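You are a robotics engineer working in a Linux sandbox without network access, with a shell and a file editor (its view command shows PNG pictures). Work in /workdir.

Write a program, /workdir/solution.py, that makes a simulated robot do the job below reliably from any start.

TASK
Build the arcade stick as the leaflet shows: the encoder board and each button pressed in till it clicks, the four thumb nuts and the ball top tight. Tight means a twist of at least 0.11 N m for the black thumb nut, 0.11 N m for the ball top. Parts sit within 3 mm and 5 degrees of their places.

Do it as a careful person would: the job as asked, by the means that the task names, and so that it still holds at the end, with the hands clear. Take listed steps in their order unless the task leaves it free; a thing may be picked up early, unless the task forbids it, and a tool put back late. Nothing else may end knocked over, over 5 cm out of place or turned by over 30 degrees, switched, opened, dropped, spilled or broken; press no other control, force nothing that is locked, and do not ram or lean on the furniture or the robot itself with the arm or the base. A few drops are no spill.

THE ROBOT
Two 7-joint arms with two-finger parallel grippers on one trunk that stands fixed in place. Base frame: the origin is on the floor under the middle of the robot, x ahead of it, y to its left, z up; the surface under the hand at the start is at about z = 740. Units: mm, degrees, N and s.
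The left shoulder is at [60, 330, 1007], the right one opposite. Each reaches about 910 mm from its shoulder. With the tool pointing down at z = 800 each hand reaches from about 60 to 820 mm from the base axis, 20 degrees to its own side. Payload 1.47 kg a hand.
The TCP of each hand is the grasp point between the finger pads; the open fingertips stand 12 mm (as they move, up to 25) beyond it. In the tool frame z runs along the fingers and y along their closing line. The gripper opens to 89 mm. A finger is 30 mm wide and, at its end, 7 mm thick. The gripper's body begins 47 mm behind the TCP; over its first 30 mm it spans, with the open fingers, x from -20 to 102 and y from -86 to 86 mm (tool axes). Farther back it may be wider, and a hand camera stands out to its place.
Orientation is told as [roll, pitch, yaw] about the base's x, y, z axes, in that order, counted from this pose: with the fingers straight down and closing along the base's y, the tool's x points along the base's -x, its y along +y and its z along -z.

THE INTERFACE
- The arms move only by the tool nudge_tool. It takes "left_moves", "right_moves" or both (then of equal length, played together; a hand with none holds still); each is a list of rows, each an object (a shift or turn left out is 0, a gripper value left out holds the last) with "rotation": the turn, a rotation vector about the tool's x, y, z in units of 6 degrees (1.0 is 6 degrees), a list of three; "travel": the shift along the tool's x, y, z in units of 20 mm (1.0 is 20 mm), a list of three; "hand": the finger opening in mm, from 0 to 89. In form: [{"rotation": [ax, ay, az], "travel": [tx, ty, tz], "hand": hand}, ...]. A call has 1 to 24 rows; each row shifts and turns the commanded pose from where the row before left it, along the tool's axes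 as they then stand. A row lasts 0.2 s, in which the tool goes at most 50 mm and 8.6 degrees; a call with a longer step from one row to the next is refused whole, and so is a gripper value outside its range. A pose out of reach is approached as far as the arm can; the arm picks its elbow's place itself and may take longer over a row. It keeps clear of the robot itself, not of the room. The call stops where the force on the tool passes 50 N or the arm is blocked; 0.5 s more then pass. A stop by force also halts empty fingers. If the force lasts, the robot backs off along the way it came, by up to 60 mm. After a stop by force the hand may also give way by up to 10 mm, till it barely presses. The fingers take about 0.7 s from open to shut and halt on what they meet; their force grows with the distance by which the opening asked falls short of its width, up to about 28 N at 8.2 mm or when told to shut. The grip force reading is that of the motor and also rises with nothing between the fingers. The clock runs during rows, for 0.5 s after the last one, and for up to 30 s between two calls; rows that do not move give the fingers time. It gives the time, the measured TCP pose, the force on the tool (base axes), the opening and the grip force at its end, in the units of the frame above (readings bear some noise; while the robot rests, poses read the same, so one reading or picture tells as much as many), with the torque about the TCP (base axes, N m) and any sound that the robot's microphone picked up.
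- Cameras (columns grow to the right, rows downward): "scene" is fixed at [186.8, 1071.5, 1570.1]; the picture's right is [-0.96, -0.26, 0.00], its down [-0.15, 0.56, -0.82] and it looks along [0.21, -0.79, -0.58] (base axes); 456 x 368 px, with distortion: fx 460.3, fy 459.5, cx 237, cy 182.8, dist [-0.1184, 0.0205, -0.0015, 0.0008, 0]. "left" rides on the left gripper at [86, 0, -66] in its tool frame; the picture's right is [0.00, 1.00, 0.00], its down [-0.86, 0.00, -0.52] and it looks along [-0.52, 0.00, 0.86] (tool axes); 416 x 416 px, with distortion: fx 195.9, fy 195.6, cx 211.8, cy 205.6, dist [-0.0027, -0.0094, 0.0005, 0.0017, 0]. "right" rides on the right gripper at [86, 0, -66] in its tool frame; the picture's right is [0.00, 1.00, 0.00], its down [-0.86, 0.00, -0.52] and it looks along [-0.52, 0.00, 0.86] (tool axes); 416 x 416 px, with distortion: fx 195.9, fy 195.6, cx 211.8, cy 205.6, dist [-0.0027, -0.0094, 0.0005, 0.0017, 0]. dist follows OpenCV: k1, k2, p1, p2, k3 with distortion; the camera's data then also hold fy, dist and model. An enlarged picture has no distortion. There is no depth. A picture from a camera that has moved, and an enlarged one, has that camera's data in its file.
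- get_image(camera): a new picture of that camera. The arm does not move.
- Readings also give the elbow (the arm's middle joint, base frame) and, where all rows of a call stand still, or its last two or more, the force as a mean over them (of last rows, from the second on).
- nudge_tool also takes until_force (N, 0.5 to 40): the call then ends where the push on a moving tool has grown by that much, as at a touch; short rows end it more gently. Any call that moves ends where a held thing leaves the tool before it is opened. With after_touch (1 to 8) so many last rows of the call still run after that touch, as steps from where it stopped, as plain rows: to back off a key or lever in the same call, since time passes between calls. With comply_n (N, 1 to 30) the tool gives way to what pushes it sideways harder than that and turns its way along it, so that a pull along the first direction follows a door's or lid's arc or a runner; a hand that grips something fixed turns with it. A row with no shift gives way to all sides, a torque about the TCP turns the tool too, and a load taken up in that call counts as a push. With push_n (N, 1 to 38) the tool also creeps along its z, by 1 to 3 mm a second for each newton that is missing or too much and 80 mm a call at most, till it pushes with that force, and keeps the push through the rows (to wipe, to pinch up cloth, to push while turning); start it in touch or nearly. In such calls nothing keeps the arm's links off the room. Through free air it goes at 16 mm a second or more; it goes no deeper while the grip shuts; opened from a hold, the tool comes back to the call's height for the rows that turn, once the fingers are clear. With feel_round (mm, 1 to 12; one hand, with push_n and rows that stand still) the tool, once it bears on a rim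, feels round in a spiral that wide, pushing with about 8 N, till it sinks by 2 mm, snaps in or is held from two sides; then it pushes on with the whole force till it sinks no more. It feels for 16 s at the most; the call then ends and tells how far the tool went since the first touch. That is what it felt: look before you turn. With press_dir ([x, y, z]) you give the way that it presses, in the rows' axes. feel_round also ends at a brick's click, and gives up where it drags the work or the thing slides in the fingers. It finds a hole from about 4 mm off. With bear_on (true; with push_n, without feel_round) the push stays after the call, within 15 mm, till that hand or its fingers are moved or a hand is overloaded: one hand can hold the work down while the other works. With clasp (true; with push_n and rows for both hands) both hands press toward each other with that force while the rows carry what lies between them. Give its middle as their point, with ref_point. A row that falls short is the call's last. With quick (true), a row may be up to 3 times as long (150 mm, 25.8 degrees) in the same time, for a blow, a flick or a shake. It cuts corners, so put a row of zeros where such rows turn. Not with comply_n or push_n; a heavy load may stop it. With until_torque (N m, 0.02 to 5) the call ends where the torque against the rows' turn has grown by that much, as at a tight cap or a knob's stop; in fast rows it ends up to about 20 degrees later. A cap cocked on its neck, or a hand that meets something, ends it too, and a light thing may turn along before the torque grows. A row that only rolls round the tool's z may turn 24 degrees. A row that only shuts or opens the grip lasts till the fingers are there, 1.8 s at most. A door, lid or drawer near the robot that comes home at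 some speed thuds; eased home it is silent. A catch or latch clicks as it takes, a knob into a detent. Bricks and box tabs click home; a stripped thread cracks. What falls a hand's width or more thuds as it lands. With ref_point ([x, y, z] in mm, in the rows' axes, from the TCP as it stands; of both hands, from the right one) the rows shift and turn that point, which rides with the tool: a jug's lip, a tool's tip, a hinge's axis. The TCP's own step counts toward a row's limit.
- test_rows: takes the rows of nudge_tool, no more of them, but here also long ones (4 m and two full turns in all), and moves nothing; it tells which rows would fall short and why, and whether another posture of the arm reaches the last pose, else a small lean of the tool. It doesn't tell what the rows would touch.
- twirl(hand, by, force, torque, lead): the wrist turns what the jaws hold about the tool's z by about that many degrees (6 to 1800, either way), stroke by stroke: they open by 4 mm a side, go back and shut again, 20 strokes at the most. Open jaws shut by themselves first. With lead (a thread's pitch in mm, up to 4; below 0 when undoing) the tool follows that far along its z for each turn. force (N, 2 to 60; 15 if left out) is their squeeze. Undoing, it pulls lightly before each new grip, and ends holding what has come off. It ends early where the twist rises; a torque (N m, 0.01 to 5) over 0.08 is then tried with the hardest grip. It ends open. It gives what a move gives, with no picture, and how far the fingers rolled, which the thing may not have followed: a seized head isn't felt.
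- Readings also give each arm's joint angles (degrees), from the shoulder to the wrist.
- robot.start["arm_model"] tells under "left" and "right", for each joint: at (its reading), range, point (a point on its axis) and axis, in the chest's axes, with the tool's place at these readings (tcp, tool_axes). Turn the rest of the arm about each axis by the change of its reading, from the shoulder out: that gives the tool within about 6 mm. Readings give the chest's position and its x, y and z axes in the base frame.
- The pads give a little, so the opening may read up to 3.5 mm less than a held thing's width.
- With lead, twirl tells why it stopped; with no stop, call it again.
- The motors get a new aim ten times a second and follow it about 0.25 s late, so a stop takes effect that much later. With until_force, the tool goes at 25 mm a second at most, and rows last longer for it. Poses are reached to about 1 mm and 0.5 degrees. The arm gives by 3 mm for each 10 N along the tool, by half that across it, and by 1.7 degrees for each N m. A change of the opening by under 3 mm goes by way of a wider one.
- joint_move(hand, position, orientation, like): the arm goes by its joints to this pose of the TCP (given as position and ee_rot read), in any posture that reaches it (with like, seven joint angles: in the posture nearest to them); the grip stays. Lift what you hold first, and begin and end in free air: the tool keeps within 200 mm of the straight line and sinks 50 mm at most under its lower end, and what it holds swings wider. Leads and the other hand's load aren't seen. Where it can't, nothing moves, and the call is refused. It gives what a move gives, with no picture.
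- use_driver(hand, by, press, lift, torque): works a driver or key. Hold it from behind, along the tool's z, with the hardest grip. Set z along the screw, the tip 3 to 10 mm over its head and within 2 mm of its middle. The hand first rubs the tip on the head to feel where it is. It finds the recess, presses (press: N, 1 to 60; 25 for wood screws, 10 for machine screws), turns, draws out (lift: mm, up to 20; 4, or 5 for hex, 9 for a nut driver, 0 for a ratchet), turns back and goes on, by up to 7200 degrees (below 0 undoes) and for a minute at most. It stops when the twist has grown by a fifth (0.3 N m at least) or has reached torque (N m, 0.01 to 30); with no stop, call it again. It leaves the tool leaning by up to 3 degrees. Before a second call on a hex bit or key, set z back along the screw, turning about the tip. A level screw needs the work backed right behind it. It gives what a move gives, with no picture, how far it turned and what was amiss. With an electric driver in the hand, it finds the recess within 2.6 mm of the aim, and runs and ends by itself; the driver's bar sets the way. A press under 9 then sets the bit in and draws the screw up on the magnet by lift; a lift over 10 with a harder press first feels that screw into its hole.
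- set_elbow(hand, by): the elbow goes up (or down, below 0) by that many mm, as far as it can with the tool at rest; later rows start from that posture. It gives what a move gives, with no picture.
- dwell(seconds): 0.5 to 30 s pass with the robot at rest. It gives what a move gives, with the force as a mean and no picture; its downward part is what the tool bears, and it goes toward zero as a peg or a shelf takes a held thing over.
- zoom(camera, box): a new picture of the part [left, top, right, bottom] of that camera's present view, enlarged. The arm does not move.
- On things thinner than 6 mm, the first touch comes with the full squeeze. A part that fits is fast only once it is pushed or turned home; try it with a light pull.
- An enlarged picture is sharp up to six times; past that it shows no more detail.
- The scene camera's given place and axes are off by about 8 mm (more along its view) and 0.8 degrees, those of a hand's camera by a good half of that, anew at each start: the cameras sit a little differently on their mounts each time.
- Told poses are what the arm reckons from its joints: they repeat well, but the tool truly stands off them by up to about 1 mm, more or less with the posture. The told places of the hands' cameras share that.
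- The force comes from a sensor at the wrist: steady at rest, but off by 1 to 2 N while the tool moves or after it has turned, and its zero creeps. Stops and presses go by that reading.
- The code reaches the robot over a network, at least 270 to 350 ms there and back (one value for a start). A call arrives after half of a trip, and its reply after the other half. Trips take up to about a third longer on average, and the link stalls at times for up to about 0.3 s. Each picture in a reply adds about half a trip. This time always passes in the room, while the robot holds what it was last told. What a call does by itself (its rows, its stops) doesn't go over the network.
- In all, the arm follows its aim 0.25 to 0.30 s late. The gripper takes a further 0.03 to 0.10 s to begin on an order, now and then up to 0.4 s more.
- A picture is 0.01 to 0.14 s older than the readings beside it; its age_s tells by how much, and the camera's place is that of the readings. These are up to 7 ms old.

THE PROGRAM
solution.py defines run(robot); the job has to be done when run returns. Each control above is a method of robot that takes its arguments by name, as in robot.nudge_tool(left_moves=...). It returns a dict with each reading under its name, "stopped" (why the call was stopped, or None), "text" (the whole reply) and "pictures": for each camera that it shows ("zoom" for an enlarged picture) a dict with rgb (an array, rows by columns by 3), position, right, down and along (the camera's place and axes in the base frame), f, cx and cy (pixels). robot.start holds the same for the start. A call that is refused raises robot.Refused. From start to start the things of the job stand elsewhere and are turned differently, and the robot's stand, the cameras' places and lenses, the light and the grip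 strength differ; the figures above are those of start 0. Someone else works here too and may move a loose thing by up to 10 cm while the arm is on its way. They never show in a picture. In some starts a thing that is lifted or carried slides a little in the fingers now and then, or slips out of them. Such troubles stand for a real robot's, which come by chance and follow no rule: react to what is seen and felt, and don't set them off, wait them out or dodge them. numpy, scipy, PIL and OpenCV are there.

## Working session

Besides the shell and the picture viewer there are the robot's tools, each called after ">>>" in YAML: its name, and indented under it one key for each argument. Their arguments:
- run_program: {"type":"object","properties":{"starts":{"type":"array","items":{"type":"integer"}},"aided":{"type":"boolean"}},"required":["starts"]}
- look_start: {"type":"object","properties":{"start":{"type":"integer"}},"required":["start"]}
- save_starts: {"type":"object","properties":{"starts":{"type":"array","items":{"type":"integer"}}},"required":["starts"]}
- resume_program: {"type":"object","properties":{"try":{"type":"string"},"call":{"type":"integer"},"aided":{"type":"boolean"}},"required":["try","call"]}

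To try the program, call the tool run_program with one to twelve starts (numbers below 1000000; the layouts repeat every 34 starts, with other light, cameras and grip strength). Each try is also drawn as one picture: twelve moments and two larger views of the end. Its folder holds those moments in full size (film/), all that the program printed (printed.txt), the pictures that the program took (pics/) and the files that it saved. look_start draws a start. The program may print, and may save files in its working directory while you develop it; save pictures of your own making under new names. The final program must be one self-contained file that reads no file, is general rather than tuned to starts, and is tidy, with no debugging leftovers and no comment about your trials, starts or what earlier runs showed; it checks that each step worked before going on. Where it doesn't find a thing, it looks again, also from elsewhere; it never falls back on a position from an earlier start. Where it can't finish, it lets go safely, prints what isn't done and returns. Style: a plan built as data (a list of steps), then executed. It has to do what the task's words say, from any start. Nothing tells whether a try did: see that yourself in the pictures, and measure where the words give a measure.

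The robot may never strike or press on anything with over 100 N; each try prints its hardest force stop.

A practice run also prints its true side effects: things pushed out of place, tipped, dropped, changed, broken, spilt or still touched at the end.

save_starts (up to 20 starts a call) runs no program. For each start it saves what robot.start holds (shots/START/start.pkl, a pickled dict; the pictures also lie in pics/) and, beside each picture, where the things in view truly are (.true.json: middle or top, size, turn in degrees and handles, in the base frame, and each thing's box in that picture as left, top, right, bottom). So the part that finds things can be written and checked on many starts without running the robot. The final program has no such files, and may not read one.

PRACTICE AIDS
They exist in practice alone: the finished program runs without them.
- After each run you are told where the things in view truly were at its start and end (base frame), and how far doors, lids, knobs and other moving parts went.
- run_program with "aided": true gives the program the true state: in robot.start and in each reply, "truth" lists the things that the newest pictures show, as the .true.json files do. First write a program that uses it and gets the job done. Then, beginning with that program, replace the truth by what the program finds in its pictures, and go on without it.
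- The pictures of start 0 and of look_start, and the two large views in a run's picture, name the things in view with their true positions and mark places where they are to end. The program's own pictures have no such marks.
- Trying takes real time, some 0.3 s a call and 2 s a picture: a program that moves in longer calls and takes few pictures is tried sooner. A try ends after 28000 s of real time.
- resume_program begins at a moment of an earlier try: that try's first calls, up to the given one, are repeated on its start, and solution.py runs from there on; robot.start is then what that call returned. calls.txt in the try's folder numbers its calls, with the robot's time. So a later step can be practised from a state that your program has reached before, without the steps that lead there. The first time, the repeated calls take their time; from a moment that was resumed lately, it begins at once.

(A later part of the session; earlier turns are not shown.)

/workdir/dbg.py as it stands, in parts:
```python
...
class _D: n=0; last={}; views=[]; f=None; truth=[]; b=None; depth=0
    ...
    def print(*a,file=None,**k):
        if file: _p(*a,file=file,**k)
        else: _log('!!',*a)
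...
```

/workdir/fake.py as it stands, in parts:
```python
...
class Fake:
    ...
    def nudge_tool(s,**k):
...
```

```bash
cd /workdir; ls; cat build.sh dbg.py x_flip.py lg.sh f.sh sub.py
```

```text
__pycache__
build.sh
dbg.py
dev.py
ds.py
f.sh
fake.py
lg.sh
mont.py
my
pics
runs
shots
solution.py
src
start0
sub.py
v.py
vw.py
x1.py
x2.py
x_clasp.py
x_data.py
x_flip.py
x_hand.py
x_rest.py
x_self.py
xbase.py
xlib.py
#!/bin/bash
# usage: build.sh [extra files]  -> solution.py
cd /workdir; cat src/[0-9]*.py "$@" > solution.py; python3 -m py_compile solution.py


import pickle, time as _t, traceback as _tb, os as _os
_run=run
class _D: n=0; last={}; views=[]; f=None; truth=[]; b=None; depth=0
def _fmt(x):
    if isinstance(x,Thing): return f"<{x.colour} {x.kind.name.split()[0]} {x.pose.p.round(1)} t{angle(x.pose.axis,Z):.0f} {x.score:.2f}>"
    if isinstance(x,Pose): return f"{x.p.round(1)}y{x.yaw:.1f}t{min(angle(x.axis,Z),angle(x.axis,-Z)):.0f}"
    if isinstance(x,Grasp): return f"G({_fmt(x.pose)} c{x.cost:.1f} gap{x.gap:.1f} o{x.opening:.0f})"
    if isinstance(x,Arm): return x.name[0].upper()
    if isinstance(x,Kind): return x.name
    if isinstance(x,Step): return x.title
    if isinstance(x,View): return f"v{x.n}"
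    if isinstance(x,np.ndarray): return str(x.round(1))
    if isinstance(x,(list,tuple)): return '('+','.join(map(_fmt,x[:6]))+')' if len(x)<9 else '..'
    if isinstance(x,(float,np.floating)): return f"{x:.2f}"
    if isinstance(x,(int,str,bool,np.bool_,type(None))): return str(x)
    return ''
def _log(*a): print(_D.n,f"{_D.last.get('time_s',0):.0f}s",*a,file=_D.f,flush=True)
def _true(p):
    ts=[t for t in _D.truth or [] if norm(p-t['centre'])<25]
    return ' '.join(f"TRUE[{t['name'].split()[-1]} {(p-t['centre']).round(1)} t{t['tilt']}]" for t in ts)
def _wrap(o,k,pre=False):
    g=o[k] if isinstance(o,dict) else getattr(o,k)
    def f(*a,**kw):
        s=' '.join(filter(None,map(_fmt,a)))
        if pre: _log('>',k,s)
        r=g(*a,**kw)
        if not pre: _log(k,s,'->',_fmt(r),_true(r.pose.p) if isinstance(r,Thing) else '',(f"at {(a[0].pose.p-a[1].p).round(1)} F{a[0].force.round(1)} j3={a[0].joints[2]:.0f}" if k=='feel' else ''))
        return r
    o.__setitem__(k,f) if isinstance(o,dict) else setattr(o,k,f)
def _state(b):
    r=b.room; th=lambda t:(t.kind.name,t.pose.p,t.pose.R,t.colour,float(t.score))
    return dict(case=(r.case.p,r.case.R),mat=(r.mat.p,r.mat.R),loose=[th(t) for t in r.loose],fitted={s.title:th(t) for s,t in r.fitted.items()},arms={a.name:(a.mount,a.camera_bias,a.parked) for a in b.arms},n=_D.n,truth=_D.truth,
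        lens={a.name:{k:b.arms[0].robot.start['pictures'][a.name][k] for k in('f','cx','cy')} for a in b.arms})
def _restore(b,st):
    K={k.name:k for k in FITS}; th=lambda t:Thing(K[t[0]],Pose(np.array(t[1]),np.array(t[2])),t[3],t[4])
    b.room=Room(Pose(*map(np.array,st['mat'])),b.arms); b.room.case=Pose(*map(np.array,st['case'])); b.room.loose=[th(t) for t in st['loose']]
    b.room.fitted={s:th(st['fitted'][s.title]) for s in PLAN if s.title in st['fitted']}
    for a in b.arms: m,c,a.parked=st['arms'][a.name]; a.mount,a.camera_bias=np.array(m),np.array(c)
def run(robot):
    global print
    np.set_printoptions(suppress=True); _D.f=open('log.txt','w'); _p=print; G=run.__globals__; states={}; vf=open('views.pkl','wb'); st=G.get('_RESUME')
    def print(*a,file=None,**k):
        if file: _p(*a,file=file,**k)
        else: _log('!!',*a)
    if st:
        _D.n=st['n']; robot.start['pictures']={k:dict(v,rgb=np.zeros((416,416,3))) for k,v in st['lens'].items()}
    class P:
        def __getattr__(_,k):
            if k in('start','Refused'): return getattr(robot,k)
            def f(**kw):
                try: r=getattr(robot,k)(**kw)
                except robot.Refused as e: _log('   REFUSED',k,str(e)[:60],np.round(kw.get('position',0)),np.round(kw.get('orientation',0))); raise
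                finally: _D.n+=1
                if k=='zoom': _D.pic=r['pictures']['zoom']; _D.truth=r.get('truth')
                else:
                    _D.last=r; ex=[l for l in r['text'].split('\n') if l.strip() and not l.startswith(('left_','right_','chest','time_s','left joints allow','right joints allow','stops so far','hardest press')) and 'by as much as was asked' not in l]
                    if ex or k=='twirl': _log('  ',k,' | '.join(ex)[:260],f"j3={r[kw['hand']+'_joint angles'][2]}" if k=='twirl' else '')
                    if _D.b and _D.b.room:
                        g=[(vec(*r[a.name+'_elbow'][:2])-a.chain.corner).min() for a in _D.b.arms]
                        if min(g)<90: _log('   ELBOW',k,g)
                return r
            return f
    look=Arm.look
    def lk(a,*x):
        v=look(a,*x); v.n=_D.n; p=_D.pic
        pickle.dump(dict(n=v.n,png=cv2.imencode('.jpg',np.array(p['rgb']),[1,97,7,0x111111])[1].tobytes(),f=p['f'],cx=p['cx'],cy=p['cy'],tool=(v.tool.p,v.tool.R),tcp=(a.pose.p,a.pose.R),mount=a.mount,arm=a.name,truth=_D.truth),vf); vf.flush(); return v
    Arm.look=lk
    for o,ks,pre in ((G,'best_grasp in_fingers',0),(Finder,'inspect probe calibrate find_case',0),(Finder,'scan',1),(Arm,'feel',0),(Arm,'take',1),(Clasp,'sight move',0),(Room,'move_case',1),(Handler,'hand_over set_down recover',1)):
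        for k in ks.split(): _wrap(o,k,pre)
    cs=Handler.check_still_there; rf=refine
    def cst(s,a,t):
        def r(*x): q=rf(*x); _log('still',_fmt(x[0]),(q.pose.p-t.pose.p).round(1),_fmt(q.score)); return q
        G['refine']=r
        try: return cs(s,a,t)
        finally: G['refine']=rf
    Handler.check_still_there=cst
    pf=perform
    def perf(b,step):
        _D.b=b
        if st and not b.room: _restore(b,st)
        if st and (step.title in st['fitted'] or step is PLAN[0]): return True
        if b.room: states[step.title]=_state(b); pickle.dump(states,open('states.pkl','wb'))
        _log('=====',step.title,f'cpu {_t.process_time():.0f}'); return pf(b,step)
    G['perform']=perf
    try: _run(P())
    except Exception: _log('CRASH',_tb.format_exc()); _p('CRASH',_tb.format_exc()[-300:])
    _log(f'end cpu {_t.process_time():.0f}')

def _flips(b,step):
    for g in sorted([t for t in b.room.loose if t.kind in SMALL_PARTS and t.score>.5 and t.pose.axis[2]<.9],key=lambda t:t.pose.p[1]):
        if g in b.room.loose:
            t=b.confirm(g)
            if t and t.pose.axis[2]<.8: b.set_down(b.turn_upright(b.pick(t))); b.confirm(b.room.loose[-1])
def _nuts(b,step):
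    for g in sorted([t for t in b.room.loose if t.kind in (NUT,SLEEVE) and t.score>.42 and t.pose.p[0]<300 and t.pose.p[1]>200],key=doubt):
        if g in b.room.loose and (g.score<1 or g.pose.axis[2]<.8):
            t=b.confirm(g)
            if t and t.pose.axis[2]<.8: b.set_down(b.turn_upright(b.pick(t))); b.confirm(b.room.loose[-1])
ATTEMPTS=3
PLAN[:]=PLAN[:4]+[Step('flips',(_nuts,_flips)),PLAN[4],PLAN[8],*PLAN[-4:]]
_pf0=perform
def perform(b,s): return _pf0(b,s) or s.kind not in (PANEL,) and s is not PLAN[0]
#!/bin/bash
# lg.sh run : condensed log
sed -E 's/(left|right) joints allow a turn about the tool.s z of: \[[^]]*\]( \| )?//g; s/hardest press of base, trunk or arm so far: [0-9]+ N( \| )?//; s/stops so far: [0-9]+( \| )?//' runs/$1/log.txt | grep -vE '^[0-9]+ [0-9]+s +nudge_tool *$' | cut -c1-${2:-200}
#!/bin/bash
# f.sh run from to
./lg.sh $1 ${4:-165} | grep -vE '> (scan|take)|REFUSED' | awk -v a=$2 -v b=$3 '$1>=a && $1<=b' | sed -E 's/ F\[[^]]*\]//; s/best_grasp (.) <[^>]*> .. (\(.*\)|\.\.) ->/grasp \1 /; s/ j3=-?[0-9]$//; s/  +/ /g; s/\[ /[/g'; echo
def sub(f,a,b):
    f='/workdir/src/'+f+'.py'; s=open(f).read(); assert s.count(a)==1,(f,a,s.count(a)); open(f,'w').write(s.replace(a,b))
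def between(f,a,b,new):
    f='/workdir/src/'+f+'.py'; s=open(f).read(); i=s.index(a); j=s.index(b,i+1) if b else len(s); open(f,'w').write(s[:i]+new+s[j:])
```

```bash
cd /workdir && cat dev.py vw.py fake.py; ls runs | tail -20; ls runs/019_start5
```

```text
import glob,pickle,sys
for _f in sorted(glob.glob('/workdir/src/[0-9]*.py')): exec(compile(open(_f).read(),_f,'exec'))
def rot(e): return Rotation.from_euler('xyz',e,degrees=True).as_matrix()@TOOL_DOWN
def campose(p):
    u,_,vt=np.linalg.svd(np.array([p['right'],p['down'],p['along']]).T); return Pose(np.array(p['position']),u@vt)
def grid(ims,nc,out,w=None):
    if w: ims=[cv2.resize(np.ascontiguousarray(i),(w,int(w*i.shape[0]/i.shape[1])),interpolation=cv2.INTER_AREA) for i in ims]
    ims=[np.clip(i,0,255).astype('u1') for i in ims]; ims=[np.dstack([i]*3) if i.ndim==2 else i for i in ims]
    ims=ims+[ims[0]*0]*(-len(ims)%nc)
    cv2.imwrite(out,np.vstack([np.hstack(ims[i:i+nc]) for i in range(0,len(ims),nc)])[...,::-1])
def draw(view,pts,k=2,col=(255,0,255),im=None):
    if im is None: im=cv2.resize(np.clip(view.rgb,0,255).astype('u1'),None,fx=k,fy=k,interpolation=cv2.INTER_CUBIC)
    for u,v in view.project(np.asarray(pts)[:,:3]):
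        if abs(u)<2e3 and abs(v)<2e3: cv2.circle(im,(int(((u+.5)*k-.5)*16),int(((v+.5)*k-.5)*16)),14,col,-1,cv2.LINE_AA,4)
    return im
np.set_printoptions(precision=2,suppress=True,linewidth=170)
from dev import *
def views(run):
    out={}
    with open(f'runs/{run}/views.pkl','rb') as f:
        while True:
            try: d=pickle.load(f)
            except EOFError: return out
            out[d['n']]=d
def mk(d):
    return View(dict(d,rgb=cv2.imdecode(np.frombuffer(d['png'],'u1'),1)),Pose(*d['tool']),d['mount'])
def img(d): return cv2.imdecode(np.frombuffer(d['png'],'u1'),1)
if __name__=='__main__':
    # vw.py ncol width run:n,n,n ...
    ims=[]
    for a in sys.argv[3:]:
        r,ns=a.split(':'); V=views(r)
        for n in map(int,ns.split(',')):
            n=max(k for k in V if k<=n); im=cv2.resize(img(V[n]),(int(sys.argv[2]),)*2,interpolation=cv2.INTER_AREA); cv2.putText(im,f'{r[9:]}:{n}',(3,14),0,.45,(255,0,255)); ims.append(im)
    grid(ims,int(sys.argv[1]),'my/m.png')
"""kinematic stand-in for the robot: checks reach and routes in all layouts"""
from dev import *
import json,collections,time
class Fake:
    class Refused(Exception): pass
    def __init__(s,n):
        s.start=pickle.load(open(f'shots/{n}/start.pkl','rb')); s.st=dict(s.start); s.n=collections.Counter(); s.bad=[]
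    def set(s,a,pose,j):
        s.st[a.name+'_position']=pose.p; s.st[a.name+'_ee_rot']=roll_pitch_yaw(pose.R@TOOL_DOWN); s.st[a.name+'_joint angles']=j
    def joint_move(s,hand,position,orientation,like):
        a=s.arms[hand]; path=np.array([a.chain.forward(j)[0].p for j in np.linspace(a.joints,like,11)])
        d=unit(path[-1]-path[0]); off=path-path[0]; off=norm(off-np.outer(off@d,d)).max(); sink=min(path[0,2],path[-1,2])-path[:,2].min()
        if off>200 or sink>50: s.n['refused']+=1; raise s.Refused('no way')
        s.n['jm']+=1; s.set(a,Pose(vec(*position),rot(orientation)),like); return s.st
    def nudge_tool(s,**k):
        s.n['nudge']+=1
        for name,a in s.arms.items():
            if name+'_moves' not in k: continue
            p=a.aim
            for r in k[name+'_moves']:
                p=p@Pose(vec(*r.get('travel',[0,0,0]))*20,turn(vec(*r.get('rotation',[0,0,0]))*6))
                if 'hand' in r: s.st[name+'_gripper_width']=r['hand']
            j=a.chain.solve(p)
            if j is None: s.bad.append((name,p.p.round())); j=a.joints
            s.set(a,p,j)
        return s.st
def take(a,thing,width):
    a.grip(width); hold=a.pose.inv@thing.pose; a.held=replace(thing,pose=hold+-Y*hold.p[1])
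Arm.take=take; Arm.look=lambda *a:None
class B(Builder):
    def check_still_there(s,*a): pass
    def check_hold(s,*a): pass
    def inspect(s,arm,g):
        h=300 if g.kind is PANEL else 215
        ok=s.view_from(s.use(arm),g.foot,h,target=g),s.view_from(arm,g.foot,h-10,135,(0,12,-12),target=g)
        if not all(ok): print('  NO VIEW',arm.name,g.kind.name,g.pose.p,ok)
        return replace(g)
KS={'lever unit':LEVER,'button panel':PANEL,'shaft sleeve':SLEEVE,'dust washer':WASHER,'encoder board':BOARD,'black thumb nut':NUT,'large button':LARGE}
def world(n):
    r=Fake(n); b=B(r); r.arms={a.name:a for a in b.arms}
    T=json.load(open(glob.glob(f'shots/{n}/pics/*scene.true.json')[0]))['things']
    c=[vec(*t['centre'][:2],806)+[25,-290,0] for t in T if 'panel' in t['name']][0]; b.room=Room(Pose(c),b.arms)
    for t in T:
        k=KS.get(t['name'])
        if k:
            R=turn(Z*(t['yaw']+(90 if k in(BOARD,PANEL) else 0)))@turn(Y*t['tilt']*(k is not BOARD))
            b.room.loose.append(Thing(k,Pose(vec(*t['centre'])+Z*(k is PANEL)*.5,R),'',1.0))
    return r,b
if __name__=='__main__':
  for n in map(int,sys.argv[1:]):
    t0=time.time(); r,b=world(n); b.room.scan=lambda v:r.n.update(['scan']); print(n,b.room.case.p,flush=True)
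    for arm in b.arms:
        bearing=heading(b.room.case.p-arm.chain.shoulder)
        ok=[any(b.view_from(b.use(arm),b.room.case.p,260,slant,(lean,lean+10,lean-10),[bearing+y]) for y in (yaw,(yaw+180)/2)) for yaw,lean,slant in ((180,13,0),(120,30,-30),(45,13,0),(240,0,30),(315,13,0))]
        if not all(ok): print('  calib',arm.name,ok)
    b.survey(None); print('  ',dict(r.n)); seats={k:[s for s in PLAN if s.kind is k] for k in FITS}
    for k in (BOARD,LEVER,PANEL,NUT,LARGE,SLEEVE,WASHER):
        for st in seats[k]:
            if not any(t.kind is k for t in b.room.loose): break
            st=replace(st,colour='')
            try:
                if k is PANEL:
                    Clasp.sight=lambda s,p:Thing(PANEL,p,'',1); b.lay_panel(st)
                else:
                    arm,goal=b.fetch(st); b.worker=arm; b.travel(arm,goal+Z*40); arm.go(goal); b.room.fitted[st]=replace(arm.held,pose=b.room.case@st.seat); b.let_go(st)
                    if not b.view_from(arm,b.room.case.p,260): print('  no case view')
            except Trouble as e:
                print('  FAIL',st.title,e,[(a.pose.p.round(),a.held and 1) for a in b.arms])
                for a in b.arms: a.held=None
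                if k is PANEL: b.room.forget([t for t in b.room.loose if t.kind is k][0])
    print('  ',dict(r.n),r.bad[:4],f'{time.time()-t0:.0f}s',flush=True)
009_start26
010_start7
011_start7
012_start7
013_start7
014_start7
015_start7
016_start18
016_start7
017_start17
017_start21
018_start21
019_start1
019_start13
019_start17
019_start21
019_start26
019_start27
019_start28
019_start5
calls.txt
film
film.png
log.txt
pics
printed.txt
solution.py
states.pkl
views.pkl
```

```bash
cd /workdir && for s in 5 21 26 28 13 17 27 1; do echo "--- $s"; ./lg.sh 019_start$s 210 | grep -E '!!|left the tool|thud|slid|ELBOW' | head -14; done
```

```text
--- 5
149 313s    nudge_tool stopped in row 11 (right hand): the held thing left the tool; the commanded pose is now the measured one 
156 332s !! fit the button panel at (0, 0): the hands were stopped with the panel: stopped in row 11 (right hand): the held thing left the tool; the commanded pose is now the measured one
238 493s !! flips: the fingers did not close on the thumb nut
576 1407s !! the arcade stick is built
--- 21
458 1133s !! the arcade stick is built
--- 26
256 768s !! fit the thumb nut at (-73, 118): the thumb nut has not run home
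439 1288s !! the arcade stick is built
--- 28
65 162s !! fit the encoder board at (0, -42): the fingers met something beside the encoder board
218 457s !! flips: the way to the large button is blocked
228 474s !! flips: the way to the large button is blocked
238 491s !! flips: the way to the large button is blocked
334 816s    joint_move stopped (left hand): the held thing left the tool; the commanded pose is now the measured one 
334 816s !! fit the small button at (62, 28): the small button has slipped out of the fingers
494 1140s !! fit the dust washer at (-4, 78): the dust washer has slid in the fingers
511 1180s !! fit the dust washer at (-4, 78): the fingers did not close on the dust washer
513 1183s    nudge_tool stopped in row 3 (right hand): the held thing left the tool; the commanded pose is now the measured one 
513 1183s !! fit the dust washer at (-4, 78): the right arm was stopped: stopped in row 3 (right hand): the held thing left the tool; the commanded pose is now the measured one
557 1412s !! the arcade stick is built
--- 13
98 223s !! fit the lever unit at (-4, 78): the fingers did not close on the lever unit
118 261s !! fit the lever unit at (-4, 78): the fingers did not close on the lever unit
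242 536s    nudge_tool stopped in row 9 (right hand): the held thing left the tool; the commanded pose is now the measured one 
249 554s !! fit the button panel at (0, 0): the hands were stopped with the panel: stopped in row 9 (right hand): the held thing left the tool; the commanded pose is now the measured one
274 598s    nudge_tool stopped in row 3 (right hand): the held thing left the tool; the commanded pose is now the measured one 
281 613s !! fit the button panel at (0, 0): the hands were stopped with the panel: stopped in row 3 (right hand): the held thing left the tool; the commanded pose is now the measured one
305 660s    nudge_tool stopped in row 11 (right hand): the held thing left the tool; the commanded pose is now the measured one 
312 679s !! fit the button panel at (0, 0): the hands were stopped with the panel: stopped in row 11 (right hand): the held thing left the tool; the commanded pose is now the measured one
314 682s !! not done: fit the button panel at (0, 0); flips; fit the thumb nut at (-73, 118); fit the blue large button at (-39, 14); fit the small button at (62, 28); fit the shaft sleeve at (-4, 78); fit the 
--- 17
211 450s    joint_move heard: thud | stopped (right hand): the held thing left the tool; the commanded pose is now the measured one 
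211 450s !! flips: the small button has slipped out of the fingers
288 739s    joint_move stopped (left hand): the held thing left the tool; the commanded pose is now the measured one 
288 739s !! fit the small button at (62, 28): the small button has slipped out of the fingers
455 1062s !! fit the shaft sleeve at (-4, 78): the shaft sleeve does not go in
611 1342s !! fit the ball top at (-4, 78): the ball top does not go in
679 1461s !! fit the ball top at (-4, 78): the ball top does not go in
747 1581s !! fit the ball top at (-4, 78): the ball top does not go in
755 1600s !! the arcade stick is built
--- 27
307 715s !! fit the shaft sleeve at (-4, 78): the shaft sleeve has slipped out of the fingers
308 716s    nudge_tool stopped in row 1 (right hand): the held thing left the tool; the commanded pose is now the measured one 
357 822s !! fit the shaft sleeve at (-4, 78): the shaft sleeve is no longer where it was seen
380 866s !! fit the shaft sleeve at (-4, 78): the shaft sleeve has slid in the fingers
382 870s    nudge_tool heard: thud 
447 1124s !! the arcade stick is built
--- 1
144 307s    nudge_tool stopped in row 8 (right hand): the held thing left the tool; the commanded pose is now the measured one 
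151 325s !! fit the button panel at (0, 0): the hands were stopped with the panel: stopped in row 8 (right hand): the held thing left the tool; the commanded pose is now the measured one
175 369s    nudge_tool stopped in row 5 (right hand): the held thing left the tool; the commanded pose is now the measured one 
182 386s !! fit the button panel at (0, 0): the hands were stopped with the panel: stopped in row 5 (right hand): the held thing left the tool; the commanded pose is now the measured one
360 985s    joint_move stopped (left hand): the held thing left the tool; the commanded pose is now the measured one 
360 985s !! fit the small button at (62, 28): the small button has slipped out of the fingers
361 986s    nudge_tool heard: thud 
498 1370s !! the arcade stick is built
```

```bash
cd /workdir && ./f.sh 019_start28 322 345; ./f.sh 019_start17 196 214;  ./f.sh 019_start17 278 292; ./f.sh 019_start1 350 363; ./f.sh 019_start27 296 310; sed -n '330,336p' runs/019_start28/calls.txt | cut -c1-250
```

```text
325 798s inspect L <white small [275.4 -187.4 764.1] t0 0.77> -> <white small [275. -188.1 764.1] t0 0.79> 
325 798s best_grasp L <white small [275. -188.1 764.1] t0 1.00> .. ([610.7 -300.8 772.9]y-140.5t29,[507.6 -351.6 778.3]y-105.4t0,[507.8 -351.7 778.3]y-60.0t
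327 804s feel L [275. -188.1 823.2]y-180.0t0 -> 0.22 at [0.7 0. 0.2]
328 804s still (v328) [0.3 -0.3 0. ] 0.72
330 809s feel L [275. -188.1 793.2]y-180.0t0 -> 0.72 at [-0.5 -0.5 0.7]
334 816s joint_move stopped (left hand): the held thing left the tool; the commanded pose is now the measured one 
334 816s !! fit the small button at (62, 28): the small button has slipped out of the fingers
334 816s > recover 
340 827s inspect R <white small [320.6 -337.2 753.1] t0 0.73> -> <white small [320.3 -337.8 753.1] t0 0.76> 
340 827s best_grasp R <white small [320.3 -337.8 753.1] t0 1.00> .. ([610.7 -300.8 772.9]y-140.5t29,[507.6 -351.6 778.3]y-105.4t0,[507.8 -351.7 778.3]y-60.0t
343 835s feel R [320.3 -337.8 812.2]y-105.0t0 -> 0.12 at [-0.1 0.1 0.1]
344 835s still (v344) [0.4 0.5 0. ] 0.75

201 424s inspect R <white small [210. 136.5 752.9] t82 0.52> -> <white small [209.4 137.1 752.9] t82 0.62> 
201 424s grasp R G([194.3 136.6 774.3]y1.6t8 c3.9 gap7.8 o38) 
204 436s feel R [198.5 136.8 804. ]y1.6t8 -> 0.31 at [0.7 -0.6 0.3]
205 436s still (v205) [0.1 1.3 0. ] 0.65
207 441s feel R [194.3 136.6 774.3]y1.6t8 -> 0.23 at [0.1 0.2 0.2]
209 445s > hand_over R
211 450s joint_move heard: thud | stopped (right hand): the held thing left the tool; the commanded pose is now the measured one 
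211 450s !! flips: the small button has slipped out of the fingers
211 450s > recover 
212 451s ===== fit the thumb nut at (-73, 118) cpu 51

279 720s inspect L <white small [268.4 -161.9 764.1] t0 0.72> -> <white small [268.1 -161.8 764.1] t0 0.75> 
279 720s grasp L G([268.1 -161.8 793.2]y179.9t0 c0.0 gap10.2 o38) 
281 726s feel L [268.1 -161.8 823.2]y179.9t0 -> 0.12 at [0. -0.4 0.1]
282 726s still (v282) [-0.2 -0.5 0. ] 0.78
284 731s feel L [268.1 -161.8 793.2]y179.9t0 -> 0.32 at [-0.3 -0. 0.3]
288 739s joint_move stopped (left hand): the held thing left the tool; the commanded pose is now the measured one 
288 739s !! fit the small button at (62, 28): the small button has slipped out of the fingers
288 739s > recover 

351 967s inspect L <white small [402. -125. 763.7] t0 0.88> -> <white small [401.8 -124.1 763.7] t0 0.75> 
351 967s grasp L G([401.8 -124.1 792.8]y-164.6t0 c0.1 gap3.4 o38) 
353 974s feel L [401.8 -124.1 822.8]y-164.6t0 -> 0.52 at [0.5 0.4 0.5]
354 974s still (v354) [0.3 0.2 0. ] 0.71
356 979s feel L [401.8 -124.1 792.8]y-164.6t0 -> 0.32 at [-0.7 -0.3 0.3]
360 985s joint_move stopped (left hand): the held thing left the tool; the commanded pose is now the measured one 
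360 985s !! fit the small button at (62, 28): the small button has slipped out of the fingers
360 985s > recover 
361 986s nudge_tool heard: thud 

299 700s inspect R <black shaft [607.2 -68.1 767.5] t0 1.00> -> <black shaft [607.4 -67.9 767.5] t0 0.82> TRUE[sleeve [-0.6 1.1 0.5] t0] 
299 700s grasp R G([607.4 -67.9 796.6]y-30.0t0 c0.0 gap5.5 o25) 
301 705s feel R [607.4 -67.9 826.6]y-30.0t0 -> 0.18 at [0.1 -0.1 0.2]
302 705s still (v302) [0.3 -0. 0. ] 0.87
304 710s feel R [607.4 -67.9 796.6]y-30.0t0 -> 0.58 at [-0.4 0.3 0.6]
307 715s !! fit the shaft sleeve at (-4, 78): the shaft sleeve has slipped out of the fingers
307 715s > recover 
308 716s nudge_tool stopped in row 1 (right hand): the held thing left the tool; the commanded pose is now the measured one 

330 809.0 s nudge_tool
331 810.3 s nudge_tool
332 812.0 s nudge_tool
333 813.9 s nudge_tool
334 816.3 s joint_move
335 817.5 s nudge_tool
336 819.9 s joint_move
```

```bash
cd /workdir && cat xbase.py | head -40; ./f.sh 019_start26 232 270 230; ./f.sh 019_start17 405 424 200
```

```text
import pickle
class Ex:
    def __init__(s,robot):
        pics=robot.start.setdefault('pictures',{})
        for k in('left','right'): pics.setdefault(k,dict(rgb=np.zeros((416,416,3)),f=195.9,cx=211.8,cy=205.6))
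        pics.setdefault('scene',dict(position=vec(186.8,1071.5,1570.1),right=vec(-.965,-.26,0),down=vec(-.15,.56,-.82),along=vec(.21,-.79,-.58),f=460,cx=237,cy=183))
        s.robot=robot; s.out={}; s.f=open('log.txt','w'); s.L,s.R=Arm(robot,'left'),Arm(robot,'right'); s.n=0
        class P:
            def __getattr__(_,k):
                if k in('start','Refused'): return getattr(robot,k)
                def f(**kw):
                    s.last=getattr(robot,k)(**kw); s.n+=1; return s.last
                return f
        s.P=s.L.robot=s.R.robot=P()
    def log(s,a,tag):
        extra=[l for l in a.text.split('\n') if l.strip() and not l.startswith(('left_','right_','chest','time_s','left joints','right joints'))]
        print(s.n,s.last.get('time_s'),tag,a.pose.p.round(1),'F',a.force.round(1),'T',a.torque.round(2),'w',a.opening,' | '.join(extra).replace('; the commanded pose now lies on the row\'s line, as far along as the tool got','').replace('the force on the tool changed by as much as was asked','UF'),file=s.f,flush=True)
    def shot(s,a,name,*args):
        v=a.look(*(args or (a.pose(Z*25),120))); s.out[name]=dict(s.last['pictures']['zoom'],arm=a.name,tcp=(a.pose.p,a.pose.R),opening=a.opening,truth=s.last.get('truth')); s.save(); return v
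    def scene(s,name,p,half=38):
        c=s.robot.start['pictures']['scene']; d=np.array(p)-c['position']; z=d@c['along']; u=int(d@c['right']/z*c['f']+c['cx']); v=int(d@c['down']/z*c['f']+c['cy'])
        r=s.P.zoom(camera='scene',box=[u-half,v-half,u+half,v+half]); s.out[name]=dict(r['pictures']['zoom'],truth=r.get('truth')); s.out[name]['rgb']=cv2.resize(np.array(s.out[name]['rgb']),(416,416)); s.save()
        for t in r.get('truth') or []:
            if norm((np.array(t['centre'])-p)[:2])<25: print('   truth',name,t['name'],t['centre'],t['yaw'],t['tilt'],file=s.f)
    def save(s): pickle.dump(s.out,open('data.pkl','wb'))
    def park(s,a): a.swing_to(Pose(vec(380,a.side*470,1040),down(180)))
    def over(s,a,pose,z=960): a.swing_to(Pose(vec(*pose.p[:2],z),pose.R))
    def up(s,a,z=960): a.move(Pose(vec(*a.aim.p[:2],z),a.aim.R))
    def pick(s,a,name,tip,yaw,w,extra=14):
        g=Pose(vec(*tip)+Z*fingertip(w),down(yaw)); a.grip(w+extra); s.over(a,g); a.move(g+Z*25); a.move(g,step=5,until_force=5); s.log(a,name+' down')
        a.grip(0); s.log(a,'gripped'); a.move(g+Z*25,step=8); s.up(a); s.log(a,'lifted'); return g
234 470s in_fingers v234 <gray thumb [359.9 224.5 843.7] t0 1.00> -> <gray thumb [360.1 224.2 843.5] t0 0.76> TRUE[nut [0.1 0.2 -0.5] t0] 
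238 477s feel L [360. 224.6 839.5]y164.9t0 -> 6.20 at [-0.1 -0.4 6.2]
241 481s feel L [359.5 225.1 839.5]y164.9t0 -> 7.30 at [0.3 -0.2 7.3]
245 487s feel L [360.1 223.6 839.5]y164.9t0 -> 3.30 at [-0.2 -0.4 3.3]
246 547s twirl fingers rolled: 1110.0 | strokes: 7 j3=-62.7
247 615s twirl fingers rolled: 1070.0 | strokes: 7 j3=-49.2
248 690s twirl fingers rolled: 600.0 | strokes: 8 j3=-28.7
249 751s twirl the left forearm leant on something, up to 40 N | stopped: the arm was blocked (forearm on something outside); the commanded pose is now the measured one | fingers rolled: 461.0 | strokes: 8 j3=-67.9
256 768s feel L [359.9 224.6 844.5]y-73.5t0 -> 2.90 at [-0. -0.4 2.9]
256 768s probe L [359.9 224.6 823.1] 9 3 -> -0.10 
256 768s !! fit the thumb nut at (-73, 118): the thumb nut has not run home
256 768s > recover 
262 778s feel L [359.9 224.6 844.5]y-73.5t0 -> 3.00 at [-0.2 -0.5 3. ]
262 778s probe L [359.9 224.6 823.1] 12 3 -> 0.00 
266 788s feel L [359.9 224.6 838.3]y160.7t0 -> -0.01 at [0.3 -0.4 -0. ]
267 839s twirl fingers rolled: 264.0 | strokes: 7 | stopped: the twist at the wrist rose to the torque asked for j3=0.4

409 991s in_fingers v409 <black shaft [429.9 182.1 882.7] t0 1.00> -> <black shaft [429.8 181.7 882.9] t2 0.77> TRUE[sleeve [-0.2 -0.3 -0.1] t1] 
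413 999s feel L [429.1 182.3 848.8]y-179.7t0 -> 35.20 at [0.6 0.4 35.2]
416 1004s feel L [428.6 182.9 848.8]y-179.7t0 -> 34.60 at [0.3 -0.1 34.6]
419 1008s feel L [429.2 181.4 848.8]y-179.7t0 -> 35.30 at [-0. 0.4 35.3]
422 1012s feel L [429.8 183.2 848.8]y-179.7t0 -> 35.10 at [0.1 0.1 35.1]
```

```bash
cd /workdir && grep -n twirl runs/019_start26/calls.txt; for s in 5 21 26 28 17 27 1; do echo "-- $s"; grep -E 'twirl' runs/019_start$s/log.txt | sed -E 's/(left|right) joints allow[^|]*//g' | cut -c1-250; done; awk '$2>=1005 && $2<=1030' runs/019_start17/calls.txt | tr '\n' ';'
```

```text
246:246 547.1 s twirl
247:247 615.0 s twirl
248:248 689.9 s twirl
249:249 751.1 s twirl
267:267 839.1 s twirl
427:427 1174.8 s twirl
428:428 1237.4 s twirl
429:429 1271.3 s twirl
-- 5
325 708s    twirl fingers rolled: 1110.0 | strokes: 7 j3=-61.9
326 776s    twirl fingers rolled: 1070.0 | strokes: 7 j3=-48.9
327 795s    twirl fingers rolled: 1.0 | strokes: 2 | stopped: the twist at the wrist rose to the torque asked for j3=-15.7
563 1293s    twirl fingers rolled: 1060.0 | strokes: 7 j3=-2.2
564 1355s    twirl fingers rolled: 900.0 | strokes: 6 j3=0.1
565 1389s    twirl fingers rolled: 183.0 | strokes: 4 | stopped: the twist at the wrist rose to the torque asked for j3=10.0
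-- 21
287 609s    twirl fingers rolled: 1070.0 | strokes: 7 j3=-15.0
288 676s    twirl fingers rolled: 1080.0 | strokes: 7 j3=-12.7
289 698s    twirl fingers rolled: 28.0 | strokes: 2 | stopped: the twist at the wrist rose to the torque asked for j3=24.7
446 1020s    twirl fingers rolled: 1060.0 | strokes: 7 j3=-0.4
447 1082s    twirl fingers rolled: 900.0 | strokes: 6 j3=0.5
448 1116s    twirl fingers rolled: 184.0 | strokes: 4 | stopped: the twist at the wrist rose to the torque asked for j3=10.2
-- 26
246 547s    twirl fingers rolled: 1110.0 | strokes: 7 j3=-62.7
247 615s    twirl fingers rolled: 1070.0 | strokes: 7 j3=-49.2
248 690s    twirl fingers rolled: 600.0 | strokes: 8 j3=-28.7
249 751s    twirl the left forearm leant on something, up to 40 N | stopped: the arm was blocked (forearm on something outside); the commanded pose is now the measured one | fingers rolled: 461.0 | strokes: 8 j3=-67.9
267 839s    twirl fingers rolled: 264.0 | strokes: 7 | stopped: the twist at the wrist rose to the torque asked for j3=0.4
427 1175s    twirl fingers rolled: 1060.0 | strokes: 7 j3=-1.9
428 1237s    twirl fingers rolled: 900.0 | strokes: 6 j3=0.3
429 1271s    twirl fingers rolled: 183.0 | strokes: 4 | stopped: the twist at the wrist rose to the torque asked for j3=10.0
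-- 28
278 626s    twirl fingers rolled: 1070.0 | strokes: 7 j3=-15.3
279 694s    twirl fingers rolled: 1080.0 | strokes: 7 j3=-12.9
280 716s    twirl fingers rolled: 37.0 | strokes: 2 | stopped: the twist at the wrist rose to the torque asked for j3=22.0
544 1298s    twirl fingers rolled: 1060.0 | strokes: 7 j3=-2.2
545 1360s    twirl fingers rolled: 900.0 | strokes: 6 j3=1.1
546 1394s    twirl fingers rolled: 183.0 | strokes: 4 | stopped: the twist at the wrist rose to the torque asked for j3=10.4
-- 17
233 548s    twirl fingers rolled: 1070.0 | strokes: 7 j3=-15.1
234 607s    twirl fingers rolled: 900.0 | strokes: 6 j3=-12.7
235 640s    twirl fingers rolled: 205.0 | strokes: 4 | stopped: the twist at the wrist rose to the torque asked for j3=10.7
-- 27
223 490s    twirl fingers rolled: 1080.0 | strokes: 7 j3=-29.4
224 558s    twirl fingers rolled: 1080.0 | strokes: 7 j3=-31.3
225 579s    twirl fingers rolled: 27.0 | strokes: 2 | stopped: the twist at the wrist rose to the torque asked for j3=8.1
434 1017s    twirl fingers rolled: 1090.0 | strokes: 7 j3=-35.9
435 1080s    twirl fingers rolled: 900.0 | strokes: 6 j3=-37.5
436 1105s    twirl fingers rolled: 133.0 | strokes: 3 | stopped: the twist at the wrist rose to the torque asked for j3=-19.0
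-- 1
302 674s    twirl fingers rolled: 1080.0 | strokes: 7 j3=-16.9
303 741s    twirl fingers rolled: 1090.0 | strokes: 7 j3=-24.7
304 815s    twirl fingers rolled: 599.0 | strokes: 8 j3=-14.5
305 881s    twirl fingers rolled: 349.0 | strokes: 9 | stopped: the twist at the wrist rose to the torque asked for j3=27.7
485 1255s    twirl fingers rolled: 1070.0 | strokes: 7 j3=-16.8
486 1317s    twirl fingers rolled: 890.0 | strokes: 6 j3=-13.1
487 1351s    twirl fingers rolled: 183.0 | strokes: 4 | stopped: the twist at the wrist rose to the torque asked for j3=14.5
411 1006.4 s nudge_tool;412 1007.8 s nudge_tool;413 1009.0 s nudge_tool;414 1010.7 s nudge_tool;415 1012.2 s nudge_tool;416 1013.5 s nudge_tool;417 1015.2 s nudge_tool;418 1016.7 s nudge_tool;419 1018.0 s nudge_tool;420 1019.6 s nudge_tool;421 1020.9 s nudge_tool;422 1022.2 s nudge_tool;423 1024.0 s nudge_tool;424 1025.4 s nudge_tool;425 1026.8 s nudge_tool;426 1028.5 s nudge_tool;427 1030.0 s nudge_tool;
```

```bash
cd /workdir && awk '$2>=996 && $2<=1001' runs/019_start17/calls.txt; cat > solution.py <<'EOF'
def run(robot):
    def show(r,tag):
        ex=[l for l in r['text'].split('\n') if l.strip() and not l.startswith(('left_','right_','chest','time_s','right joints','stops so','hardest'))]
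        print(tag,r['time_s'],r['left_position'],r['left_ee_rot'],[round(j) for j in r['left_joint angles']],r['left_elbow'],'F',r['left_wrist_force'],r['left_wrist_torque'][2],r['left_gripper_width'],'|'.join(ex)[:220])
    show(robot.start,'start')
    if robot.start['time_s']<700:
        for by in (90,90,90,180,180,360):
            show(robot.twirl(hand='left',by=by,force=15,torque=.14,lead=.7),f'tw{by}')
        for k in (-3,-3,3,3,3,3,-3,-3):
            show(robot.nudge_tool(left_moves=[{'rotation':[0,0,4 if k>0 else -4]}]*2),f'roll{k*16}')
    else:
        show(robot.nudge_tool(left_moves=[{}]*3,push_n=6,feel_round=3),'feel')
        show(robot.nudge_tool(left_moves=[{}]*3,push_n=4),'push')
EOF
```

```text
405 997.8 s nudge_tool
406 999.2 s nudge_tool
407 1000.4 s nudge_tool
```

>>> resume_program:
  try: "019_start26"
  call: 245

```text
start 26: the program ran to its end; ended at 593 s after 14 calls; force stops 0; side effects: none; picture: runs/020_start26/film.png
truly, at the start (base frame, mm): lever unit middle [551.0, -161.0, 797.0], turned 24.0 degrees; button panel middle [408.0, 395.0, 774.0], turned 0.0 degrees; shaft sleeve middle [252.0, 109.0, 767.0], turned 28.0 degrees; dust washer middle [286.0, -5.0, 764.0], turned -90.0 degrees; encoder board middle [449.0, -299.0, 754.0], turned -62.0 degrees; black thumb nut middle [251.0, 68.0, 758.0], turned -133.0 degrees; black thumb nut middle [203.0, 314.0, 748.0], turned -66.0 degrees; black thumb nut middle [546.0, 132.0, 758.0], turned -66.0 degrees; black thumb nut middle [483.0, 267.0, 758.0], turned -91.0 degrees; large button middle [421.0, -85.0, 764.0], turned -114.0 degrees; large button middle [516.0, -330.0, 753.0], turned 179.0 degrees; large button middle [440.0, -156.0,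 764.0], turned -93.0 degrees; large button middle [624.0, -163.0, 753.0], turned 98.0 degrees; large button middle [311.0, -121.0, 764.0], turned 30.0 degrees; large button middle [272.0, -62.0, 764.0], turned -163.0 degrees; large button middle [361.0, -298.0, 764.0], turned 117.0 degrees
truly, at the end (base frame, mm): lever unit middle [429.0, 183.0, 802.0], turned 0.0 degrees; button panel middle [432.0, 106.0, 807.0], turned -90.0 degrees; shaft sleeve middle [252.0, 109.0, 767.0], turned 28.0 degrees; dust washer middle [286.0, -5.0, 764.0], turned -90.0 degrees; encoder board middle [433.0, 63.0, 767.0], turned -90.0 degrees; black thumb nut middle [251.0, 68.0, 758.0], turned -133.0 degrees; black thumb nut middle [360.0, 223.0, 818.0], turned -90.0 degrees; black thumb nut middle [546.0, 132.0, 758.0], turned -66.0 degrees; black thumb nut middle [483.0, 267.0, 758.0], turned -91.0 degrees; large button middle [421.0, -85.0, 764.0], turned -114.0 degrees; large button middle [516.0, -330.0, 753.0], turned 179.0 degrees; large button middle [440.0, -156.0, 764.0], turned -93.0 degrees; large button middle [624.0, -163.0, 753.0], turned 98.0 degrees; large button middle [311.0, -121.0, 764.0], turned 30.0 degrees; large button middle [272.0, -62.0, 764.0], turned -163.0 degrees; large button middle [361.0, -298.0, 764.0], turned 117.0 degrees
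okes: 2
tw90 501.5 [360.1, 223.2, 842.3] [0.0, -0.2, -15.3] [43, -19, -25, 157, -12, 40, -166] [39.1, 380.0, 1299.9] F [-8.1, 4.8, -1.9] -0.07 24.8 fingers rolled: 90.0|strokes: 2
tw90 514.2 [359.9, 223.3, 842.5] [0.3, -0.2, -45.2] [78, -34, -62, 155, -40, 50, -175] [77.1, 477.0, 1265.2] F [-10.1, 5.7, -2.1] -0.09 24.8 fingers rolled: 90.0|strokes: 2
tw180 539.0 [359.4, 223.4, 841.8] [-0.6, 0.2, 134.5] [38, -18, -19, 158, -10, 40, -18] [35.2, 371.0, 1301.1] F [-0.4, 0.2, -0.3] -0.01 24.8 fingers rolled: 180.0|strokes: 3
tw180 556.0 [359.5, 223.3, 841.4] [-0.6, 0.0, 134.3] [33, -18, -14, 158, -7, 40, -20] [32.1, 363.0, 1302.0] F [-0.2, 0.3, -0.1] -0.01 24.8 fingers rolled: 180.0|strokes: 3
tw360 583.2 [359.8, 223.1, 840.5] [-0.3, 0.2, 134.1] [33, -18, -14, 158, -7, 39, -21] [33.0, 362.0, 1301.9] F [-0.3, 0.3, -0.2] -0.02 24.8 fingers rolled: 360.0|strokes: 4
roll-48 584.4 [360.0, 223.2, 840.8] [-0.2, 0.2, -177.6] [25, -17, -6, 158, -3, 39, 24] [30.0, 350.0, 1301.9] F [0.2, -0.2, 0.0] -0.01 24.8 left joints allow a turn about the tool's z of: [240.0, -160.0]
roll-48 585.6 [359.1, 223.2, 840.4] [0.2, 0.3, -129.6] [17, -17, 2, 158, 1, 39, 70] [24.0, 339.0, 1302.1] F [-0.7, 0.4, -0.1] -0.02 24.8 left joints allow a turn about the tool's z of: [290.0, -150.0]
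roll48 586.8 [360.4, 222.9, 840.7] [-0.2, 0.5, -178.3] [24, -17, -4, 158, -3, 39, 24] [28.0, 348.9, 1302.0] F [0.3, 0.1, 0.1] -0.01 24.8 left joints allow a turn about the tool's z of: [240.0, -160.0]
roll48 588.0 [359.6, 223.3, 840.0] [-0.6, 0.2, 133.9] [30, -18, -11, 158, -6, 39, -22] [32.1, 359.0, 1302.1] F [-0.3, 0.3, -0.3] -0.01 24.8 left joints allow a turn about the tool's z of: [190.0, -250.0]
roll48 589.2 [359.9, 223.0, 839.9] [-0.2, -0.2, 85.9] [37, -18, -19, 158, -9, 40, -67] [37.0, 369.0, 1300.8] F [-1.7, 1.1, -0.5] -0.03 24.8 left joints allow a turn about the tool's z of: [150.0, -290.0]
roll48 590.5 [359.7, 223.2, 840.5] [-0.3, -0.3, 38.2] [47, -19, -29, 158, -14, 40, -111] [42.1, 385.9, 1299.1] F [-4.6, 2.9, -1.0] -0.05 24.8 left joints allow a turn about the tool's z of: [100.0, -340.0]
roll-48 591.8 [359.8, 223.0, 840.6] [-0.3, -0.2, 86.2] [38, -18, -20, 158, -10, 40, -67] [37.0, 370.9, 1301.0] F [-1.8, 1.1, -0.5] -0.03 24.8 left joints allow a turn about the tool's z of: [150.0, -290.0]
roll-48 593.0 [359.7, 223.5, 840.5] [-0.6, 0.0, 134.3] [30, -18, -11, 158, -6, 39, -21] [32.1, 358.0, 1302.1] F [-0.2, 0.3, -0.2] -0.01 24.8 left joints allow a turn about the tool's z of: [190.0, -250.0]
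```

>>> resume_program:
  try: "019_start17"
  call: 406

```text
start 17: the program ran to its end; ended at 1071 s after 2 calls; force stops 0; side effects: stick sleeve is still touched; picture: runs/021_start17/film.png
truly, at the start (base frame, mm): lever unit middle [614.0, -261.0, 786.0], turned 6.0 degrees; button panel middle [408.0, 395.0, 774.0], turned 0.0 degrees; shaft sleeve middle [335.0, -195.0, 767.0], turned -65.0 degrees; dust washer middle [286.0, -5.0, 764.0], turned -90.0 degrees; encoder board middle [520.0, -111.0, 759.0], turned 96.0 degrees; black thumb nut middle [201.0, 11.0, 747.0], turned -13.0 degrees; black thumb nut middle [451.0, -102.0, 758.0], turned 83.0 degrees; black thumb nut middle [271.0, 297.0, 758.0], turned 52.0 degrees; black thumb nut middle [406.0, 269.0, 758.0], turned 157.0 degrees; large button middle [416.0, -260.0, 764.0], turned -115.0 degrees; large button middle [538.0, -286.0, 764.0], turned -139.0 degrees; large button middle [329.0, -296.0, 764.0], turned 108.0 degrees; large button middle [334.0, -85.0, 764.0], turned -31.0 degrees; large button middle [269.0, -223.0, 764.0], turned 88.0 degrees; large button middle [551.0, -23.0, 764.0], turned -13.0 degrees; large button middle [249.0, -106.0, 764.0], turned -177.0 degrees
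truly, at the end (base frame, mm): lever unit middle [428.0, 183.0, 802.0], turned 0.0 degrees; button panel middle [435.0, 107.0, 813.0], turned -89.0 degrees; dust washer middle [284.0, -5.0, 764.0], turned -90.0 degrees; encoder board middle [432.0, 64.0, 767.0], turned 90.0 degrees; black thumb nut middle [201.0, 11.0, 747.0], turned -13.0 degrees; black thumb nut middle [449.0, -102.0, 758.0], turned 83.0 degrees; black thumb nut middle [358.0, 224.0, 824.0], turned 124.0 degrees; black thumb nut middle [404.0, 269.0, 758.0], turned 157.0 degrees; large button middle [396.0, 120.0, 809.0], turned -115.0 degrees; large button middle [535.0, -286.0, 764.0], turned -139.0 degrees; large button middle [326.0, -296.0, 764.0], turned 108.0 degrees; large button middle [332.0, -85.0, 764.0], turned -31.0 degrees; large button middle [267.0, -223.0, 764.0], turned 87.0 degrees; large button middle [549.0, -23.0, 764.0], turned -13.0 degrees; large button middle [247.0, -106.0, 764.0], turned -177.0 degrees; large button middle [384.0, -199.0, 764.0], turned 156.0 degrees
start 1052.0 [429.2, 182.9, 851.8] [-0.4, 0.3, -179.6] [22, -3, 0, 142, -1, 42, 23] [93.2, 316.9, 1303.1] F [0.1, 0.2, 0.4] 0.0 14.1 left joints allow a turn about the tool's z of: [190.0, -150.0]|stopped in row 9 (left hand): the force on the tool changed by as much as was asked; the commanded pose now lies on the row's line, as far along as the tool
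feel 1069.6 [429.4, 182.0, 850.9] [-0.5, 0.3, 179.5] [21, -3, 1, 142, -1, 41, 22] [93.0, 316.0, 1302.0] F [2.8, 3.7, 4.4] -0.01 13.6 left joints allow a turn about the tool's z of: [200.0, -150.0]|the left tool went since the first touch: [0.0, -1.0, -0.6]
push 1071.3 [429.0, 181.8, 851.0] [-0.5, 0.3, -179.6] [21, -3, 1, 142, -1, 42, 23] [93.0, 316.0, 1302.0] F [2.2, 3.5, 4.7] -0.02 13.6 left joints allow a turn about the tool's z of: [200.0, -150.0]
```

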